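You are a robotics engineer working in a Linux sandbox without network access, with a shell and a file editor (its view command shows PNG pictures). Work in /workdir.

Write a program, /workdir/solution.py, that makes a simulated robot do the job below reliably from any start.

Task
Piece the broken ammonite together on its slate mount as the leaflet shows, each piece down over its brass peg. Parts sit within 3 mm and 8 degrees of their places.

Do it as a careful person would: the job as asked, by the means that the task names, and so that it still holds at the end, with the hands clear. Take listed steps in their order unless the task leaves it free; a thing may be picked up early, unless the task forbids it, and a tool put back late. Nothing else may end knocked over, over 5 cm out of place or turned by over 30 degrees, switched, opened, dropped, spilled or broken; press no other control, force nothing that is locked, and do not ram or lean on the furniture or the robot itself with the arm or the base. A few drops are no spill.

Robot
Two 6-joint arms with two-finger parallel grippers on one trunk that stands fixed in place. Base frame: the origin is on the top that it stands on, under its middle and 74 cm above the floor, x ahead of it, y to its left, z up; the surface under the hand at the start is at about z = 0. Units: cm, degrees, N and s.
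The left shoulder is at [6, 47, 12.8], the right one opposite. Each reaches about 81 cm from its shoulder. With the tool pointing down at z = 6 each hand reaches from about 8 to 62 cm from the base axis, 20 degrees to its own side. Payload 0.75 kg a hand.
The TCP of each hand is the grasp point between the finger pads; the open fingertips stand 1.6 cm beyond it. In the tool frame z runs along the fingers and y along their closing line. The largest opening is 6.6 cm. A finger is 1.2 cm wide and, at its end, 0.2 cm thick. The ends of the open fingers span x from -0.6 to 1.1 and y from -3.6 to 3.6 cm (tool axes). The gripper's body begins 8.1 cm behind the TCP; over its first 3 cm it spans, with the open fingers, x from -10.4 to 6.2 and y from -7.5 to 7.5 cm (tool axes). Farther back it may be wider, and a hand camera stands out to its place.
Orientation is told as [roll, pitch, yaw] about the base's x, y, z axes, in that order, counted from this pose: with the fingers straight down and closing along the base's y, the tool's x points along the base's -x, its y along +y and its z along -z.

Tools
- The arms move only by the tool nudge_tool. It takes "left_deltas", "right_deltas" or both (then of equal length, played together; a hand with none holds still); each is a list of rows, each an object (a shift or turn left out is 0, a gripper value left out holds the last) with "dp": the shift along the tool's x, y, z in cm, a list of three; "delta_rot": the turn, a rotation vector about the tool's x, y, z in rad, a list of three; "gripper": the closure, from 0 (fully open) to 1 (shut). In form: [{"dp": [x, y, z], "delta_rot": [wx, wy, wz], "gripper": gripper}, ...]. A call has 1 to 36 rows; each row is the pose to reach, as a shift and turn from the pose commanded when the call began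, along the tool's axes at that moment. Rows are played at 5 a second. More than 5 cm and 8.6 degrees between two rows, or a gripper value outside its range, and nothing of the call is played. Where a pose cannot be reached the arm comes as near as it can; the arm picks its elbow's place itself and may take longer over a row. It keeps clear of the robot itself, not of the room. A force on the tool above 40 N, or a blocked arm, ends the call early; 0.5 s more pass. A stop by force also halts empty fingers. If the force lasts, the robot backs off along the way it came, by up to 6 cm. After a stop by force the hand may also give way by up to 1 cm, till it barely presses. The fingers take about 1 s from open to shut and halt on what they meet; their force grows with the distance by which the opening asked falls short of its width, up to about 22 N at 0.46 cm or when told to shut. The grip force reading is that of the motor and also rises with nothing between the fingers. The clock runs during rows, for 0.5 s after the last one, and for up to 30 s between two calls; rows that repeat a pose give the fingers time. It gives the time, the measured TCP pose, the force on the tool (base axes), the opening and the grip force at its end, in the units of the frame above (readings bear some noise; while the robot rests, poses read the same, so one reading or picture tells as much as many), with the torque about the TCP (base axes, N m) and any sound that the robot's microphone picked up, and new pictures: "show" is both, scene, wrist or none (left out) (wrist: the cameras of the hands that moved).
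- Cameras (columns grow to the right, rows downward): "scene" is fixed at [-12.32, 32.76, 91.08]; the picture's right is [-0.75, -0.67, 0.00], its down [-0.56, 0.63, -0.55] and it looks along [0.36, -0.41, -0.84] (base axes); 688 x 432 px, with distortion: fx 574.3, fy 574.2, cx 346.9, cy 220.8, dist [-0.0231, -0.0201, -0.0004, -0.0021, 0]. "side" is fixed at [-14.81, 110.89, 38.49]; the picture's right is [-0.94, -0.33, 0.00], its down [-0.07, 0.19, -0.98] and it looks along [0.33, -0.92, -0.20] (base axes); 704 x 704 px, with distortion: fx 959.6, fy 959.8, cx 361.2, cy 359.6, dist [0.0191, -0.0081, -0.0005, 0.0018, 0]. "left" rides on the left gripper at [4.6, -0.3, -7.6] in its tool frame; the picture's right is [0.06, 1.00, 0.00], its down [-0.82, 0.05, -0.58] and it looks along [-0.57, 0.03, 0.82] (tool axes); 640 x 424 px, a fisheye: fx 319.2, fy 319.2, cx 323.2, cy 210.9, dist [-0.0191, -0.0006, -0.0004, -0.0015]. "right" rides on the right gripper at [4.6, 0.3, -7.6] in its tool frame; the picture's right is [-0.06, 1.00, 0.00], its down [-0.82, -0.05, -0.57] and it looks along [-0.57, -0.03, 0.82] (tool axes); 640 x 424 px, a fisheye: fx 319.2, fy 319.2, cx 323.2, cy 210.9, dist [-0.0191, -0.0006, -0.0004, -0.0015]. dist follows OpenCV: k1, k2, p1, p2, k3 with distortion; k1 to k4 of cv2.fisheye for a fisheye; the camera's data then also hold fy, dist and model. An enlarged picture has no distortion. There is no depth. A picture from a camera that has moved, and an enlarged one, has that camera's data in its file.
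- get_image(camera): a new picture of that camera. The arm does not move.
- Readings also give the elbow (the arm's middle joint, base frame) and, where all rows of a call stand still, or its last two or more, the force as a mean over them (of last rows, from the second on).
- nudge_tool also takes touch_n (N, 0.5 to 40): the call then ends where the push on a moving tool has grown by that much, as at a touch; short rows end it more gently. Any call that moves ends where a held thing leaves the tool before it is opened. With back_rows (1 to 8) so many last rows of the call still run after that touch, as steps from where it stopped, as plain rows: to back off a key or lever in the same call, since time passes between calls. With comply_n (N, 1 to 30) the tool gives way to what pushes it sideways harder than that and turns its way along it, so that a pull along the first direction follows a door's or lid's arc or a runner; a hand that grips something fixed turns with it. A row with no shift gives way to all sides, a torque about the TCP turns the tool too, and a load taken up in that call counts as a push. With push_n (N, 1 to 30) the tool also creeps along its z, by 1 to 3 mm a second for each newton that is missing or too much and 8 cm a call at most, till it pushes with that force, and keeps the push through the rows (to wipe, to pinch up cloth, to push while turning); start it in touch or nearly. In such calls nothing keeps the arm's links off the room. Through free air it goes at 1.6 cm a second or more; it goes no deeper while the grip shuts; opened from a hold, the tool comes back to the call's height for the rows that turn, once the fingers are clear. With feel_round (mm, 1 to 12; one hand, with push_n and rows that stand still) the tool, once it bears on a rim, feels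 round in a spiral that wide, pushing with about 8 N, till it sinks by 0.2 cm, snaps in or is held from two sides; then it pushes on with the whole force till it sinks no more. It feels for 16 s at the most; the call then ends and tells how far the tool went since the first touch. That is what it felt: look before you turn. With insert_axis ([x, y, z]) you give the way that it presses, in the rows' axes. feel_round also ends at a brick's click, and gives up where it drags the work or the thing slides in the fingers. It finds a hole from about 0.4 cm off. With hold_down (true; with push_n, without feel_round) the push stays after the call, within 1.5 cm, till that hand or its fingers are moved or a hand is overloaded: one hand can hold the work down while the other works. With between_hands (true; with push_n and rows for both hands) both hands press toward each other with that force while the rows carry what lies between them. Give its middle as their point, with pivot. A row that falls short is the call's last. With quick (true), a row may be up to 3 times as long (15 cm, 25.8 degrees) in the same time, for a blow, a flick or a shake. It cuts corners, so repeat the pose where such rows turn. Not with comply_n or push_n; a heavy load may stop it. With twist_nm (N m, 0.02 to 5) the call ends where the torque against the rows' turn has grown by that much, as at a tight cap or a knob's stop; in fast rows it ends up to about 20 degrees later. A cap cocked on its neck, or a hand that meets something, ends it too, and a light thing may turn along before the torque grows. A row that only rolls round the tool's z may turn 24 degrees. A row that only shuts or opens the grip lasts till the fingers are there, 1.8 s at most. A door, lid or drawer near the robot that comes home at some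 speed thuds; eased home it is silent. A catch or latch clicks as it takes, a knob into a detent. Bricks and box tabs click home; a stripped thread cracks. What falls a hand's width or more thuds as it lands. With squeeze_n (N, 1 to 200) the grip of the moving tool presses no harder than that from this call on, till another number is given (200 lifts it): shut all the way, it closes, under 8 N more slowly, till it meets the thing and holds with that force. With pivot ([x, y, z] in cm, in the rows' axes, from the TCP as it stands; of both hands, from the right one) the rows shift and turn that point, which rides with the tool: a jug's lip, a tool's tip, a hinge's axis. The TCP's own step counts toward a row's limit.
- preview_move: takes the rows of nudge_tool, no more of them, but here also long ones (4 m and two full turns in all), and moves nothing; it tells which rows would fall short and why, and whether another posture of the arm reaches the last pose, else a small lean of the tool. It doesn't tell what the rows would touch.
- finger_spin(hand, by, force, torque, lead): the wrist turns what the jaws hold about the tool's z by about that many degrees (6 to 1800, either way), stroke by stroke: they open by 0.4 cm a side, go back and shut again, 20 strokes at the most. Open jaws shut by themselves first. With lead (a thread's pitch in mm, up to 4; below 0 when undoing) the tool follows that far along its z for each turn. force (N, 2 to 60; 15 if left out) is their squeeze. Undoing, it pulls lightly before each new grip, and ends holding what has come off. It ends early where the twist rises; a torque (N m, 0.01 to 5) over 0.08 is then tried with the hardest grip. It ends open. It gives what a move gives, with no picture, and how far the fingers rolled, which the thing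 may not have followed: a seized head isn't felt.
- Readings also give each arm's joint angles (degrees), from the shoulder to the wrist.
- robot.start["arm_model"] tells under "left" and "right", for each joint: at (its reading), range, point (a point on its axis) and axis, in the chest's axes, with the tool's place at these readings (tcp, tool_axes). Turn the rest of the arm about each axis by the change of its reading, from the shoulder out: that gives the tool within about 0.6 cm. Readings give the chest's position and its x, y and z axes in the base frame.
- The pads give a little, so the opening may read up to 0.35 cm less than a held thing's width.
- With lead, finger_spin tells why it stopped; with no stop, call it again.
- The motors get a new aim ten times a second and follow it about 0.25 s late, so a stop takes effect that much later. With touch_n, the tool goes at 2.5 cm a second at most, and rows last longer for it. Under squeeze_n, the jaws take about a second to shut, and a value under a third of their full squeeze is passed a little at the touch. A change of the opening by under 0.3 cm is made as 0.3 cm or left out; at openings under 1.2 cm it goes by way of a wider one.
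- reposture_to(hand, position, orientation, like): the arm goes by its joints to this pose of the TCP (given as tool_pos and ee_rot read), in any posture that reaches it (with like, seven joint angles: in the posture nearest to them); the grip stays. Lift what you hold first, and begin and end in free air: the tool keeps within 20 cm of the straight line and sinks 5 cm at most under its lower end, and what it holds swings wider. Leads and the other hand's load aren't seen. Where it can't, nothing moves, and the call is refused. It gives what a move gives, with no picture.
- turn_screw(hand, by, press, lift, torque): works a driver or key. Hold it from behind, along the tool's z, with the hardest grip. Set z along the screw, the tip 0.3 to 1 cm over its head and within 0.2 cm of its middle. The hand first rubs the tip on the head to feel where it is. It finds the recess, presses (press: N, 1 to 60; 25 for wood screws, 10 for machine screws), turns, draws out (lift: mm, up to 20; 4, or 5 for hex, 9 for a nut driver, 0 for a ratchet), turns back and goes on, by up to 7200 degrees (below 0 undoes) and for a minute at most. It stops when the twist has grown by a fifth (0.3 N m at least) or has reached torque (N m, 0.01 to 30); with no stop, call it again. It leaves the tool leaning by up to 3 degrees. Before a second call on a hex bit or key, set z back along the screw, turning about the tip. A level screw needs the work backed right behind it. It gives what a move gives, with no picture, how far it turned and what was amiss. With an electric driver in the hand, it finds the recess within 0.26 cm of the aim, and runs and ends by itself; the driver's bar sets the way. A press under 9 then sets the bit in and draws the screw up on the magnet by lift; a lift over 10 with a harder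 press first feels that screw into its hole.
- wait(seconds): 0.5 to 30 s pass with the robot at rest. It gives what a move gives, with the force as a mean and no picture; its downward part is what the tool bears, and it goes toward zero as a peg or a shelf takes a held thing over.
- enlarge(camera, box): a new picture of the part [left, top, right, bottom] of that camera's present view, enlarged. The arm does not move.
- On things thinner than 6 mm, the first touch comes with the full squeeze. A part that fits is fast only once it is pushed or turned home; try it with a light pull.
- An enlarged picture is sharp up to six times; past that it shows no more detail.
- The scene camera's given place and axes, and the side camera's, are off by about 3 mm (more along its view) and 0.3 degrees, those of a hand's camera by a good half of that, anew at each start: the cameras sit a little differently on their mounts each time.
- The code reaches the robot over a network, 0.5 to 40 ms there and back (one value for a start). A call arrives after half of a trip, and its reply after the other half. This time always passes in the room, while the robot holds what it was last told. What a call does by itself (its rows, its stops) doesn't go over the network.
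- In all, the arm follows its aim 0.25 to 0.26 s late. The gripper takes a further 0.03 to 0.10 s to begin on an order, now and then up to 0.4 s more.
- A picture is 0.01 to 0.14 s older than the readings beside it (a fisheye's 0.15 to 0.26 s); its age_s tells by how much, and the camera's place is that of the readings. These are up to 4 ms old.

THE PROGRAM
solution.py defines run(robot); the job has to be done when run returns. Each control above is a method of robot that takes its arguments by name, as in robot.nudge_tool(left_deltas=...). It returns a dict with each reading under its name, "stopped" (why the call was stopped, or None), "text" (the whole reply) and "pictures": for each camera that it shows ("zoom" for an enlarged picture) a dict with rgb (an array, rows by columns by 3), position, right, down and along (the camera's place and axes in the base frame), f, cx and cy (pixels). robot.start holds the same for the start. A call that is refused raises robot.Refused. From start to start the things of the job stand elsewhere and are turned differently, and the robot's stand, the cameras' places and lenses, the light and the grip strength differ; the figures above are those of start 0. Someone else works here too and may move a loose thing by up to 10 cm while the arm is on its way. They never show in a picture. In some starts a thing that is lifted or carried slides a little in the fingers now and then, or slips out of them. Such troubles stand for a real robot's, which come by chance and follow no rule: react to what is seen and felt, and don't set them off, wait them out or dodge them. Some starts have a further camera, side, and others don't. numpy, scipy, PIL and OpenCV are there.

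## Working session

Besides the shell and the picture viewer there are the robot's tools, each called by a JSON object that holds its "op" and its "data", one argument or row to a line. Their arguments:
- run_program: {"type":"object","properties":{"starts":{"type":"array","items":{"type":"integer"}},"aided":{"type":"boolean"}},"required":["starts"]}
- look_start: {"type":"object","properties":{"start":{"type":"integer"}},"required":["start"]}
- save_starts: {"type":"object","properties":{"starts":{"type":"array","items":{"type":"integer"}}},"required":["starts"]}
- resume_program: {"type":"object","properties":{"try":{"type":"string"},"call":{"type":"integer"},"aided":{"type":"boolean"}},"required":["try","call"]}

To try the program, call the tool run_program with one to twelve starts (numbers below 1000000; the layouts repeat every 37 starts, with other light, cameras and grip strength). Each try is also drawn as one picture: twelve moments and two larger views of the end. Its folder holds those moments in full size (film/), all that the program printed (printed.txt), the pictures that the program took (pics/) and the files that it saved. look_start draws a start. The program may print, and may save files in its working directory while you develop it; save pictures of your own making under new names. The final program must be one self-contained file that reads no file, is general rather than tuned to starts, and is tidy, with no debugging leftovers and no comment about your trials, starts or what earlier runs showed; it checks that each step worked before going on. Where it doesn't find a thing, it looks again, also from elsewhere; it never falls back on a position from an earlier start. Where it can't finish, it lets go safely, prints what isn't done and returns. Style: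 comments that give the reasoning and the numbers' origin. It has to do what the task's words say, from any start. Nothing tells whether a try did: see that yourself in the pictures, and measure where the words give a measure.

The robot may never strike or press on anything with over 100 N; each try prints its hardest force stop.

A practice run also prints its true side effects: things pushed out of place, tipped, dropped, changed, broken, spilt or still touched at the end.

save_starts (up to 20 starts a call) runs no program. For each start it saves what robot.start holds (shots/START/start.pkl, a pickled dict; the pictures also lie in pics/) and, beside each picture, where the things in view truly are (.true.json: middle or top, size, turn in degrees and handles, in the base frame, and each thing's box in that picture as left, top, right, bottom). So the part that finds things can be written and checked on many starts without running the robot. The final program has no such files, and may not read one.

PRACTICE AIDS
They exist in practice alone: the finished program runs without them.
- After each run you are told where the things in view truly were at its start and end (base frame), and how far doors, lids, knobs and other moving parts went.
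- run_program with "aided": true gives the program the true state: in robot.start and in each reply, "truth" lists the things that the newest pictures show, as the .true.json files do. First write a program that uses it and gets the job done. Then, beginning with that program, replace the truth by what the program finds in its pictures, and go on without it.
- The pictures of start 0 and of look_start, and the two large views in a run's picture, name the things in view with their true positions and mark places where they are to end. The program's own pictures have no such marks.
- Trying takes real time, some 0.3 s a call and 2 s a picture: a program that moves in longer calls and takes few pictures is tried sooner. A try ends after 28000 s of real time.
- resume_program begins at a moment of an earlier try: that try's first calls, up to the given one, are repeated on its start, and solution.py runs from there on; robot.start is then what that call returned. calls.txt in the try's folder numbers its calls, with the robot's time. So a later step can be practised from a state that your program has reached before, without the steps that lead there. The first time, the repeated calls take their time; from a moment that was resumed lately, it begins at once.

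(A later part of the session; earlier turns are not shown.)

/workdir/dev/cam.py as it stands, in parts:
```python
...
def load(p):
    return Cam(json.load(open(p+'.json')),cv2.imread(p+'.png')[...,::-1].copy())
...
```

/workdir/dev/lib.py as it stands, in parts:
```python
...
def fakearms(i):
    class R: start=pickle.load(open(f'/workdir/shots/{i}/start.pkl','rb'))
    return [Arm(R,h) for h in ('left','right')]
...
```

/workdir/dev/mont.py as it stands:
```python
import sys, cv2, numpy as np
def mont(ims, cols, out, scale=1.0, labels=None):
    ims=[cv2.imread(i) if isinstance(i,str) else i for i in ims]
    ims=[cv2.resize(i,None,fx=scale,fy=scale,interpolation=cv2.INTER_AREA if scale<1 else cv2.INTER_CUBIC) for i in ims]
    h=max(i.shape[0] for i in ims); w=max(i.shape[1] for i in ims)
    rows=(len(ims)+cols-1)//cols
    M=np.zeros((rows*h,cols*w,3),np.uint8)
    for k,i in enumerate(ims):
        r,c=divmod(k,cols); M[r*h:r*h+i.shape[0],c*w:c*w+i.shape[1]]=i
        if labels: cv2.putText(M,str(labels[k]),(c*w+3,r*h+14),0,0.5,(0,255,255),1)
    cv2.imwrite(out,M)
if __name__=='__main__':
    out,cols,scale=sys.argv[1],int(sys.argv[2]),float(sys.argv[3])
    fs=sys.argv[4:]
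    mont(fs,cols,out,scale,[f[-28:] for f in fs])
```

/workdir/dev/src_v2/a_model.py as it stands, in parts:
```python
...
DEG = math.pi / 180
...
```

```bash
cd /workdir/dev; cat rec.py; cat lib.py; cat t22.py; python t22.py 012 | head -120
```

```text
# ---- dev wrapper
import pickle as _pickle, time as _time, traceback as _tb
np.set_printoptions(precision=2,suppress=True,linewidth=190)
_LOG=[]; _TXT=[]
def note(*a):
    _TXT.append(f'[{len(_LOG)-1}] '+' '.join(f'{x:.2f}' if isinstance(x,float) else str(x) for x in a))
def keep(name,**kw): _LOG[-1][3].setdefault(name,[]).append(kw)
class _Rec:
    def __init__(s,robot):
        s.robot=robot; s.start=robot.start; s.Refused=robot.Refused; s.last=robot.start; s.add('start',{},robot.start)
    def add(s,n,kw,r):
        d=dict(r); d['pictures']={c:{k:v for k,v in p.items() if k!='rgb'} for c,p in (r.get('pictures') or {}).items()}
        _LOG.append((n,kw,d,{})); s.last=r
        if r.get('stopped'): note('STOPPED',r['stopped'])
        for key in r:
            if 'sound' in key or 'heard' in key: note('SOUND',key,r[key])
    def __getattr__(s,n):
        def f(**kw):
            r=getattr(s.robot,n)(**kw); s.add(n,kw,r); return r
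        return f
_look=Arm.look
def _look2(self,*a,**k):
    v=_look(self,*a,**k); keep('view',pose=v.pose,tool=self.pose,opening=self.opening,side=self.side,joints=self.joints,errors=self.errors); v.index=len(_LOG)-1; return v
Arm.look=_look2
_run=run
def run(robot):
    t=_time.process_time()
    try: _run(_Rec(robot))
    except BaseException: note(_tb.format_exc()); raise
    finally:
        _pickle.dump(_LOG,open('log.pkl','wb')); open('notes.txt','w').write('\n'.join(_TXT)+'\n')
        print('calls',len(_LOG),'pics',sum(len(l[2]['pictures']) for l in _LOG),'cpu',round(_time.process_time()-t))
import glob, json, pickle, sys, os, time
for _f in sorted(glob.glob('/workdir/src/[a-z]_*.py')): exec(compile(open(_f).read(),_f,'exec'))
from mont import mont
np.set_printoptions(precision=2,suppress=True,linewidth=190)
def loadv(p):
    p=p[:-4] if p.endswith('.png') else p
    d=json.load(open(p+'.json')); d['rgb']=cv2.imread(p+'.png')[...,::-1].copy()
    if 'dist' in d: d['dist']=np.array(d['dist'])
    return View(d)
def truth(i,cam='scene'): return json.load(open(f'/workdir/shots/{i}/pics/000_{cam}.true.json'))['things']
def bgr(v): return v.rgb[...,::-1].astype(np.uint8).copy()
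def drawp(v,k,pose,size=400,pad=15):
    C=contour_samples(v,k,pose)[0]; A=v.project(apply(pose,SHAPE[k])).reshape(-1,2); lo=np.clip(A.min(0)-pad,0,[600,400]).astype(int); hi=np.maximum((A.max(0)+pad).astype(int),lo+20)
    f=size/(hi-lo).max(); im=cv2.resize(bgr(v)[lo[1]:hi[1],lo[0]:hi[0]],None,fx=f,fy=f,interpolation=cv2.INTER_CUBIC)
    for a in C: cv2.circle(im,tuple(map(int,((a-lo+.5)*f).round())),1,(255,0,255),-1)
    return im
def runviews(d):
    """yield (index, View with the pose the program used, log extras)"""
    log=pickle.load(open(f'/workdir/runs/{d}/log.pkl','rb'))
    files=sorted(f for f in glob.glob(f'/workdir/runs/{d}/pics/*.png') if '/000_' not in f)
    files.sort(key=lambda f:int(os.path.basename(f).split('_')[0]))
    ent=[(i,l) for i,l in enumerate(log) if i and l[2]['pictures']]
    assert len(files)==len(ent),(len(files),len(ent))
    return log,{i:f for (i,l),f in zip(ent,files)}
def getview(log,files,i):
    v=loadv(files[i]); e=log[i][3]['view'][0]; v.pose=e['pose']; v.tool=e['tool']
    v.clear&=~v.cover([apply(e['tool'],r) for r in fingers(e['opening'])],6); return v
SZ=[4.5,5.0,5.6,6.2,6.9,7.6,8.5,9.4,10.4]
def tpose(t):
    k=int(np.argmin(abs(np.array(SZ)-max(t['size'])))); P=SHAPE[k].reshape(-1,3); c=(P.min(0)+P.max(0))/2
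    return k,level_pose(*t['centre'],(t['yaw']+180)*DEG)@shift(*-c)
def tworld(i):
    T=[t for f in glob.glob(f'/workdir/shots/{i}/pics/*.true.json') for t in json.load(open(f))['things']]
    m=[t for t in T if 'mount' in t['name']][0]
    return level_pose(*m['centre'][:2],1.5,m['yaw']*DEG),dict(tpose(t) for t in T if 'piece' in t['name']),T
def fakearms(i):
    class R: start=pickle.load(open(f'/workdir/shots/{i}/start.pkl','rb'))
    return [Arm(R,h) for h in ('left','right')]
def tagged(log,tag): return [(i,l[3][tag][0]) for i,l in enumerate(log) if tag in l[3]]
def truth_at(log,i):
    out={}
    for l in log[:i+1]:
        for t in l[2].get('truth') or []:
            if 'piece' in t['name']: k,p=tpose(t); out[k]=(p,t)
            if 'mount' in t['name']: out['mount']=level_pose(*t['centre'][:2],SLATE_TOP,t['yaw']*DEG)
    return out
def runmount(d):
    import re
    l=[x for x in open(f'/workdir/runs/{d}/notes.txt') if 'calibrated' in x][-1]
    m=re.search(r'\[\s*(-?[\d.]+)\s+(-?[\d.]+)\s*\] (-?[\d.]+)',l); return level_pose(float(m[1]),float(m[2]),SLATE_TOP,float(m[3])*DEG)
def fakejob(d):
    J=Job.__new__(Job); J.mount=runmount(d); J.seated=set(); J.loose={}; return J
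def centre(k,pose):
    P=SHAPE[k].reshape(-1,3); return apply(pose,(P.min(0)+P.max(0))/2)
from lib import *
import re
runs=sorted(os.path.basename(p) for a in sys.argv[1:] for p in glob.glob(f'../runs/{a}*'))
F=collections.defaultdict(list); R=[]
def rel(T,k):
    S=T['mount']@SEAT[k]; t=T[k][1]
    return np.r_[apply(inv(S),np.array(t['centre']))-centre(k,np.eye(4)),((t['yaw']+180-yaw_of(S)/DEG)+180)%360-180,t['tilt']]
for d in runs:
    log=pickle.load(open(f'../runs/{d}/log.pkl','rb')); L=open(f'../runs/{d}/notes.txt').read().split('\n')
    TF=truth_at(log,len(log))
    for k in range(9):
        r=rel(TF,k)
        if norm(r[:2])<1: F[k].append(r)
    for n,l in enumerate(L):
        m=re.match(r'\[(\d+)\] PLAN (\d) (\w+) lean ([\d.]+)',l)
        if m: k=int(m[2]); side=m[3]; lean=float(m[4]); c=0
        m=re.match(r'\[(\d+)\] down \[(.*)\]',l)
        if m:
            i=int(m[1]); b=np.array(m[2].split(),float); T=truth_at(log,i+1); bl='BLOCKED' in L[n+2]
            R.append((d[4:],k,side,lean,c,b,rel(T,k),rel(TF,k),bl,L[n+1])); c+=1
for k in range(9): print(k,np.mean(F[k],0),np.std(F[k],0))
for d,k,side,lean,c,b,t,f,bl,l in R:
    if bl or c: print(d,k,side[0],round(lean),c,'believed',b[[0,1,2,5]],'true-final',(t-f),'BLOCKED' if bl else 'ok',l[-10:])
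0 [-0.02 -0.09 -0.03  0.08  0.  ] [0.04 0.05 0.   1.71 0.  ]
1 [-0.07 -0.03 -0.01  0.83  0.  ] [0.05 0.05 0.   1.77 0.  ]
2 [-0.08  0.04 -0.01  0.83  0.  ] [0.06 0.04 0.   0.69 0.  ]
3 [-0.02  0.11 -0.01  0.5   0.  ] [0.05 0.05 0.   1.04 0.  ]
4 [ 0.09  0.1  -0.03  0.17  0.  ] [0.08 0.02 0.   1.21 0.  ]
5 [ 0.13  0.02  0.04 -0.    0.  ] [0.08 0.05 0.   0.91 0.  ]
6 [ 0.11 -0.01 -0.   -0.    0.  ] [0.06 0.05 0.   0.74 0.  ]
7 [-0.   -0.01  0.04  0.27  0.  ] [0.06 0.06 0.   0.62 0.  ]
8 [-0.02  0.06 -0.04  0.18  0.  ] [0.05 0.05 0.   0.57 0.  ]
start119 3 l 1 0 believed [ 0.01 -0.08  0.18  0.08] true-final [0.17 0.11 0.2  0.   4.  ] BLOCKED  0.65 0.96
start119 3 l 1 1 believed [ 0.44 -0.15  0.58  0.05] true-final [ 0.58  0.02  0.7   1.   12.  ] BLOCKED  0.44 0.93
start119 3 l 1 2 believed [ 0.56 -0.12  0.64  0.29] true-final [ 0.8   0.05  0.7   1.   10.  ] BLOCKED  0.21 0.93
start119 3 l 1 3 believed [ 0.45 -0.59  0.89  0.11] true-final [ 0.63 -0.42  0.9   1.    1.  ] BLOCKED  0.83 0.91
start119 3 l 1 4 believed [ 0.03 -0.16  0.72  0.02] true-final [0.22 0.03 0.7  1.   1.  ] BLOCKED  0.66 0.91
start119 3 l 1 5 believed [ 0.55 -0.14  0.89 -0.75] true-final [0.8  0.05 0.9  0.   2.  ] BLOCKED  0.97 0.97
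start119 3 l 1 6 believed [ 0.7  -0.44  0.87 -0.54] true-final [ 0.88 -0.26  0.9   0.    1.  ] BLOCKED  0.86 0.95
start120 1 l 13 0 believed [ 0.25 -0.05  0.59  0.15] true-final [ 0.22 -0.03  0.7  -1.    6.  ] BLOCKED  0.64 0.90
start120 1 l 13 1 believed [ 0.19 -0.04  0.53  0.1 ] true-final [ 0.08 -0.06  0.6   0.    5.  ] BLOCKED  0.65 0.96
start120 1 l 13 2 believed [ 0.65  0.01  0.89 -0.06] true-final [0.64 0.05 0.9  0.   0.  ] BLOCKED  0.86 1.00
start120 1 l 13 3 believed [ 0.17 -0.08  0.71  0.37] true-final [ 0.17 -0.11  0.7   0.    3.  ] BLOCKED  0.76 0.96
start120 1 l 13 4 believed [-0.    0.05  0.01  0.2 ] true-final [0. 0. 0. 0. 0.] ok  0.98 0.98
start121 0 r 0 0 believed [-0.04 -0.14  0.77  0.71] true-final [ 0.03 -0.1   0.9   1.    7.  ] BLOCKED  0.63 0.91
start121 0 r 0 1 believed [ 0.02  0.05  0.05 -0.34] true-final [0.1  0.03 0.1  1.   2.  ] ok  0.92 0.92
start122 1 l 1 0 believed [0.01 0.02 0.27 0.12] true-final [-0.08  0.06  0.3   0.    1.  ] BLOCKED  0.85 0.85
start122 1 l 1 1 believed [ 0.02 -0.04  0.03  0.15] true-final [0. 0. 0. 0. 1.] ok  0.87 0.94
start122 3 l 22 0 believed [-0.04 -0.14  0.75 -0.2 ] true-final [-0.01 -0.14  0.8   0.    2.  ] BLOCKED  0.94 0.94
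start122 3 l 22 1 believed [ 0.06 -0.04  0.1   0.11] true-final [0.  0.  0.1 1.  2. ] ok  0.92 0.92
start123 1 l 27 0 believed [ 0.26 -0.01  0.75 -0.22] true-final [0.14 0.02 0.8  3.   4.  ] BLOCKED  0.57 0.98
start123 1 l 27 1 believed [ 0.11  0.07  0.73 -0.03] true-final [0.06 0.08 0.8  2.   2.  ] BLOCKED  0.96 0.96
start123 1 l 27 2 believed [ 0.09  0.08 -0.01 -0.04] true-final [-0.08  0.06  0.1   2.    3.  ] ok  0.94 0.94
start124 2 r 2 0 believed [ 0.03 -0.12  0.77  0.12] true-final [ 0.3 -0.1  0.7 -1.   1. ] BLOCKED  0.93 0.93
start124 2 r 2 1 believed [-0.   -0.07  0.7  -0.08] true-final [ 0.1  0.   0.7 -1.   1. ] BLOCKED  0.94 0.94
start124 2 r 2 2 believed [ 0.35 -0.23  0.91 -0.13] true-final [ 0.5 -0.2  0.9 -1.   1. ] BLOCKED  0.93 0.93
start124 2 r 2 3 believed [ 0.28 -0.36  0.91 -0.37] true-final [ 0.4 -0.3  0.9 -1.   1. ] BLOCKED  0.94 0.94
start124 2 r 2 4 believed [-0.08 -0.    0.03  0.1 ] true-final [ 0.1  0.   0.  -1.   0. ] ok  0.89 0.89
start124 4 r 0 0 believed [-0.17 -0.19  0.78 -0.13] true-final [-0.02 -0.1   0.8  -2.    1.  ] BLOCKED  0.61 0.95
start124 4 r 0 1 believed [-0.02 -0.04  0.08 -0.19] true-final [0. 0. 0. 0. 0.] ok  0.93 0.93
start125 7 l 0 0 believed [0.03 0.07 0.68 0.2 ] true-final [ 0.17  0.15  0.6  -1.    3.  ] BLOCKED  0.77 0.93
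start125 7 l 0 1 believed [ 0.04  0.14  0.58 -0.1 ] true-final [ 0.15  0.24  0.6  -1.    4.  ] BLOCKED  0.76 0.94
start125 7 l 0 2 believed [ 0.34 -0.02  0.83  0.68] true-final [0.49 0.12 0.8  1.   4.  ] BLOCKED  0.49 0.82
start125 7 l 0 3 believed [-0.14 -0.08  0.08 -0.11] true-final [ 0.1   0.02  0.   -1.    0.  ] ok  0.94 0.94
start125 8 r 1 0 believed [-0.15  0.34  0.74  0.07] true-final [-0.11  0.34  0.9   0.    1.  ] BLOCKED  0.83 0.91
start125 8 r 1 1 believed [ 0.   -0.04  0.02  0.36] true-final [0.  0.  0.1 0.  1. ] ok  0.88 0.88
start126 4 r 4 0 believed [-0.1  -0.15  0.76  0.4 ] true-final [-0.11 -0.09  0.8  -1.    1.  ] BLOCKED  0.69 0.96
start126 4 r 4 1 believed [ 0.09  0.05  0.04 -0.09] true-final [0.01 0.1  0.   0.   0.  ] ok  0.96 0.96
start129 5 l 12 0 believed [-0.03  0.24  0.87  0.22] true-final [0.08 0.27 0.9  0.   3.  ] BLOCKED  0.99 0.99
start129 5 l 12 1 believed [-0.07 -0.06  0.02  0.1 ] true-final [0. 0. 0. 0. 2.] ok  0.98 0.98
start130 4 r 0 0 believed [ 0.02 -0.03  0.69 -0.04] true-final [ 0.1  -0.02  0.7   0.    1.  ] BLOCKED  0.93 0.93
start130 4 r 0 1 believed [-0.01  0.04  0.05 -0.11] true-final [0. 0. 0. 0. 0.] ok  0.92 0.92
```

```bash
cd /workdir/dev; python - <<'E'
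import pickle
log=pickle.load(open('../runs/012_start127/log.pkl','rb'))
n=0
for i,e in enumerate(log):
    s=str(e)
    if 'out of reach' in s:
        n+=1
        if n<4:
            print(i, type(e), [ (k, str(v)[:600]) for k,v in (e.items() if isinstance(e,dict) else enumerate(e))])
print(n)
E
python - <<'E'
import pickle
s=pickle.load(open('/workdir/shots/0/start.pkl','rb'))
print(s['arm_model']['left']['range'])
E
```

```text
271 <class 'tuple'> [(0, 'nudge_tool'), (1, "{'left_deltas': [{'dp': [0.5842900655640051, 0.3712072525357648, 0.40024943644177746], 'delta_rot': [7.347920569298296e-05, 0.07753502114367947, -0.09559939369124205]}, {'dp': [1.11914772324128, 0.6433246560519166, 0.7135558839663625], 'delta_rot': [0.0002947781935272551, 0.15558878869882678, -0.1907226413848105]}, {'dp': [1.5922126382587756, 0.8146000241235356, 0.937656428843852], 'delta_rot': [0.0007440400522694632, 0.23415827182818402, -0.2853707100937097]}, {'dp': [1.9907669585045085, 0.8851924997405014, 1.0717952177122925], 'delta_rot': [0.001500680639174383, 0.31324369102610367, -0.37954"), (2, '{\'stopped\': None, \'text\': "time_s: 518.0\\nleft_tool_pos: [32.53, 10.81, 8.87]\\nleft_ee_rot: [40.5, 2.2, 17.3]\\nleft_wrist_force: [8.0, -12.3, -2.0]\\nleft_wrist_torque: [-0.14, -0.14, -0.09]\\nleft_grip_width: 3.22\\nleft_finger_force: 28.3\\nleft_joint angles: [57.4, 52.9, 0.0, 41.2, -10.1, 125.4, 70.9]\\nleft_elbow: [20.81, 23.81, 26.2]\\nleft hand out of reach, approached as far as the arm can: row 4 (row 4: joint 5 at its end (1 is at the shoulder); short by 0.3 cm and 7.0 degrees)\\nright_tool_pos: [32.07, -46.17, 23.92]\\nright_ee_rot: [3.0, 1.4, 2.2]\\nright_wrist_force: [0.1, -0.5, -0.1]\\nright'), (3, '{}')]
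273 <class 'tuple'> [(0, 'nudge_tool'), (1, "{'left_deltas': [{'dp': [-0.47680184852382723, -0.2408740070314419, -0.22875931527872595], 'delta_rot': [-0.006981989626133832, -0.09820740587901788, 0.08985591936953427]}, {'dp': [-0.9536036970476616, -0.4817480140628856, -0.4575186305574519], 'delta_rot': [-0.013465837378761445, -0.19566718870028932, 0.1805591811694018]}, {'dp': [-1.4304055455714888, -0.7226220210943257, -0.6862779458361778], 'delta_rot': [-0.019523434427146793, -0.2923424153422915, 0.2721274916391975]}, {'dp': [-1.9072073940953231, -0.9634960281257676, -0.9150372611149038], 'delta_rot': [-0.02522752750181283, -0.38819566355"), (2, '{\'stopped\': None, \'text\': "time_s: 525.5\\nleft_tool_pos: [33.31, 8.8, 9.45]\\nleft_ee_rot: [40.7, 0.5, 0.9]\\nleft_wrist_force: [-6.9, 13.0, -3.6]\\nleft_wrist_torque: [-0.16, -0.16, -0.07]\\nleft_grip_width: 3.22\\nleft_finger_force: 27.8\\nleft_joint angles: [61.6, 56.1, 0.0, 33.9, -21.2, 125.6, 55.4]\\nleft_elbow: [19.41, 22.2, 24.59]\\nleft hand out of reach, approached as far as the arm can: row 35 (row 35: joint 5 at its end (1 is at the shoulder); short by 0.5 cm and 7.0 degrees)\\nright_tool_pos: [32.07, -46.17, 23.92]\\nright_ee_rot: [3.0, 1.4, 2.2]\\nright_wrist_force: [0.0, -1.0, 0.0]\\nright_w'), (3, '{}')]
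274 <class 'tuple'> [(0, 'nudge_tool'), (1, "{'left_deltas': [{'dp': [0.49570925950072464, -0.1073946992620094, 0.18792505010485172], 'delta_rot': [-0.00047196824243943655, 0.09625994427018457, -0.08855065079587712]}, {'dp': [0.9828590207610688, -0.2149817420660387, 0.3721806362954716], 'delta_rot': [-0.0011227002866842932, 0.1932037409564147, -0.176251563624802]}, {'dp': [0.9828590207610688, -0.2149817420660387, 0.3721806362954716], 'delta_rot': [-0.0011227002866842932, 0.1932037409564147, -0.176251563624802]}, {'dp': [0.9828590207610688, -0.2149817420660387, 0.3721806362954716], 'delta_rot': [-0.0011227002866842932, 0.1932037409564147,"), (2, '{\'stopped\': None, \'text\': "time_s: 526.5\\nleft_tool_pos: [33.18, 8.88, 9.22]\\nleft_ee_rot: [40.7, 0.5, 2.5]\\nleft_wrist_force: [-3.4, 4.7, -1.8]\\nleft_wrist_torque: [-0.01, -0.05, -0.03]\\nleft_grip_width: 3.22\\nleft_finger_force: 27.5\\nleft_joint angles: [61.4, 56.1, 0.0, 34.2, -20.2, 125.7, 57.2]\\nleft_elbow: [19.5, 22.19, 24.62]\\nleft hand out of reach, approached as far as the arm can: row 1 (row 1: joint 5 at its end (1 is at the shoulder); short by 0.4 cm and 6.0 degrees)\\nright_tool_pos: [32.07, -46.17, 23.92]\\nright_ee_rot: [3.0, 1.4, 2.2]\\nright_wrist_force: [0.1, 1.1, 0.0]\\nright_wris'), (3, '{}')]
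5
[[-175.0, 175.0], [-104.0, 70.0], [0.0, 0.0], [2.0, 178.0], [-175.0, 175.0], [-105.0, 126.0], [-175.0, 175.0]]
```

```bash
cd /workdir/dev; python - <<'E'
from lib import *
a=fakearms(0)
s=pickle.load(open('/workdir/shots/0/start.pkl','rb'))
print(a[0].joints/DEG, s['left_joint angles'], a[0].links)
E
cat t23.py | head -40; grep -n "over\|down\|BLOCKED" ../runs/012_start119/notes.txt | sed -n 1,90p
```

```text
[-40.37  17.82  72.95  -0.02  89.88 -40.37] [40.3, 6.6, 0.0, 84.3, 0.1, 89.8, 40.3] [30.59 30.   19.97]
from lib import *
import re
runs=sorted(os.path.basename(p) for a in sys.argv[1:] for p in glob.glob(f'../runs/{a}*'))
logs={d:pickle.load(open(f'../runs/{d}/log.pkl','rb')) for d in runs}
def rel(T,k):
    S=T['mount']@SEAT[k]; t=T[k][1]
    return apply(inv(S),np.array(t['centre']))-centre(k,np.eye(4))
A=[];b=[]
for d,log in logs.items():
    TF=truth_at(log,len(log))
    for k in range(9):
        r=rel(TF,k)
        if norm(r[:2])<1: A.append(np.c_[SEAT[k][:2,:2].T,np.eye(2)*whorl((k+.5)*SECTOR)[0]/6]); b.append(r[:2])
A=np.vstack(A); b=np.concatenate(b); x=np.linalg.lstsq(A,b,rcond=None)[0]; res=(b-A@x).reshape(-1,2)
print('pole offset, tangential/radial at r=6',x.round(3).tolist(),'res std',res.std(0),'max',norm(res).max())
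R=[]
for d,log in logs.items():
    L=open(f'../runs/{d}/notes.txt').read().split('\n'); S=tagged(log,'sits'); row=[]
    for n,l in enumerate(L):
        m=re.match(r'\[(\d+)\] PLAN (\d) (\w+) lean ([\d.]+)',l)
        if m: k=int(m[2]); side=m[3]; first=True
        if ' over [' in l and first:
            first=False; i=int(re.match(r'\[(\d+)\]',L[n-1])[1]); e=log[i][3]['held'][0]; j,s=[(j,s) for j,s in S if j>i][0]
            bel=apply(inv(s['seat']),centre(k,e['pose']))-centre(k,np.eye(4)); tr=rel(truth_at(log,i),k); tr[:2]-=SEAT[k][:2,:2].T@x[:2]
            tool=inv(e['pose'])@log[i][3]['view'][0]['tool']
            dn=[np.array(re.match(r'\[(\d+)\] down \[(.*)\]',q)[2].split(),float) for q in L if ' down [' in q and i<int(re.match(r'\[(\d+)\]',q)[1])<j][-1]
            R.append(np.r_[k,side=='left',np.sign(tool[0,0]),tr-bel,dn[:3],(inv(s['seat'])@s['pose'])[:3,3]]); row.append('%d%s%s%s'%(k,side[0],'+-'[int(tool[0,0]<0)],(tr-bel)[:2]))
    print(d[4:],*row)
R=np.array(R)
for name,sel in [('all',R[:,0]>-1),('left',R[:,1]==1),('right',R[:,1]==0),('cam thick',R[:,2]>0),('cam thin',R[:,2]<0)]+[(k,R[:,0]==k) for k in range(9)]:
    print(name,sel.sum(),R[sel,3:].mean(0),R[sel,3:].std(0))
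18:[68] over [ 0.07  0.02  0.96 -0.09 -0.06 -0.19]
19:[69] over [ 0.03  0.06  0.97 -0.07 -0.06 -0.59]
20:[70] down [-0.03  0.02 -0.02 -0.29  0.18 -0.23]
31:[92] over [ 0.04 -0.04  1.1   0.   -0.01 -0.25]
32:[93] down [ 0.   -0.03  0.08  0.2  -0.1  -0.19]
43:[117] over [ 0.16  0.02  0.99 -0.25 -0.16  0.28]
44:[118] over [-0.19  0.1   1.03 -0.18  0.44  0.18]
45:[119] over [-0.02 -0.06  1.02 -0.53 -0.03  0.18]
46:[120] down [-0.03 -0.07  0.06 -0.7   0.29  0.17]
57:[143] over [-0.05 -0.07  1.06 -0.13  0.15  0.03]
58:[144] over [ 0.1   0.14  1.03  0.13 -0.08 -0.06]
59:[145] over [-0.    0.02  1.05 -0.24  0.16  0.03]
60:[146] down [ 0.01 -0.08  0.18 -0.44  0.07  0.08]
62:[147] BLOCKED
64:[151] over [ 0.09  0.06  1.04 -0.23 -0.26 -0.04]
65:[152] over [-0.02  0.12  1.07 -0.    0.02 -0.03]
66:[153] over [-0.1  -0.05  1.14 -0.39  0.16  0.13]
67:[154] over [ 0.02 -0.    1.21 -0.22 -0.16  0.05]
68:[155] down [ 0.44 -0.15  0.58 -0.89 -1.22  0.05]
70:[156] BLOCKED
72:[160] over [ 0.45  0.02  1.17  0.14 -0.17 -0.07]
73:[161] over [0.2  0.09 1.04 0.12 0.54 0.3 ]
74:[162] over [ 0.08 -0.04  1.04 -0.24  0.77  0.37]
75:[163] over [ 0.3   0.03  1.13 -0.2   0.06  0.21]
76:[164] down [ 0.56 -0.12  0.64 -0.7  -0.52  0.29]
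78:[165] BLOCKED
80:[169] over [ 0.16 -0.23  1.12  0.03 -0.01  0.02]
81:[170] over [-0.1  -0.1   1.03  0.1   0.69  0.51]
82:[171] over [ 0.05 -0.2   1.12 -0.04  0.09  0.17]
83:[172] down [ 0.45 -0.59  0.89 -1.13 -0.97  0.11]
85:[173] BLOCKED
87:[177] over [-0.04  0.09  1.18 -0.16 -0.02  0.28]
88:[178] over [-0.22  0.07  1.07 -0.65  0.1   0.48]
89:[179] over [-0.22  0.08  1.14 -0.65  0.1   0.48]
90:[180] over [-0.21  0.08  1.18 -0.58  0.    0.23]
91:[181] down [ 0.03 -0.16  0.72 -0.87 -0.92  0.02]
93:[182] BLOCKED
95:[186] over [-0.06  0.05  1.09 -0.27  0.16  0.05]
96:[187] over [-0.11  0.51  1.02  0.91  0.27  0.11]
97:[188] over [ 0.07  0.17  1.16  0.17 -0.28 -0.61]
98:[189] down [ 0.55 -0.14  0.89 -0.49 -1.69 -0.75]
100:[190] BLOCKED
102:[194] over [ 0.06 -0.17  1.03  0.07  0.09 -0.02]
103:[195] over [ 0.31 -0.27  1.21 -0.09 -0.61 -0.57]
104:[196] down [ 0.7  -0.44  0.87 -0.49 -1.84 -0.54]
106:[197] BLOCKED
107:[198] SETBACK piece 4 it does not go down over its peg
126:[251] over [-0.13 -0.11  0.87  0.02  0.1  -0.23]
127:[252] over [ 0.08  0.17  0.85  0.57 -0.37 -0.41]
128:[253] over [-0.07  0.05  0.89  0.31 -0.04 -0.33]
129:[254] down [-0.04 -0.06  0.01 -0.29 -0.08 -0.18]
140:[277] over [ 0.1  -0.15  1.09  0.11 -0.01 -0.29]
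141:[278] over [ 0.02  0.02  1.06  0.08 -0.12 -0.79]
142:[279] down [ 0.05  0.    0.21  0.12  0.18 -0.89]
153:[301] over [-0.03 -0.1   1.15 -0.11  0.03 -0.18]
154:[302] over [ 0.    0.19  1.18  0.37 -0.23 -0.07]
155:[303] over [-0.04 -0.08  1.3  -0.31 -0.06  0.31]
156:[304] over [ 0.    0.09  1.35  0.18 -0.21  0.12]
157:[305] down [ 0.05  0.04  0.14  0.08 -0.2   0.31]
168:[328] over [ 0.1  -0.07  0.9  -0.01 -0.29 -0.26]
169:[329] over [ 0.12  0.05  0.91 -0.11 -0.19 -0.16]
170:[330] over [-0.01  0.02  0.91 -0.17  0.13 -0.24]
171:[331] down [-0.08  0.    0.11 -0.35  0.55 -0.18]
182:[353] over [-0.17  0.01  1.14  0.03  0.1   0.17]
183:[354] over [ 0.15 -0.    1.15 -0.14 -0.49  0.26]
184:[355] over [-0.01  0.02  1.18 -0.2  -0.19  0.06]
185:[356] down [-0.14  0.1   0.14  0.02  0.12 -0.08]
196:[379] over [ 0.02 -0.2   1.01 -0.11  0.18  0.01]
197:[380] over [ 0.12  0.33  1.01  0.75 -0.13  0.09]
198:[381] over [-0.08  0.02  1.06  0.02  0.46  0.09]
199:[382] down [-0.12 -0.08  0.12 -0.44  0.73 -0.16]
```

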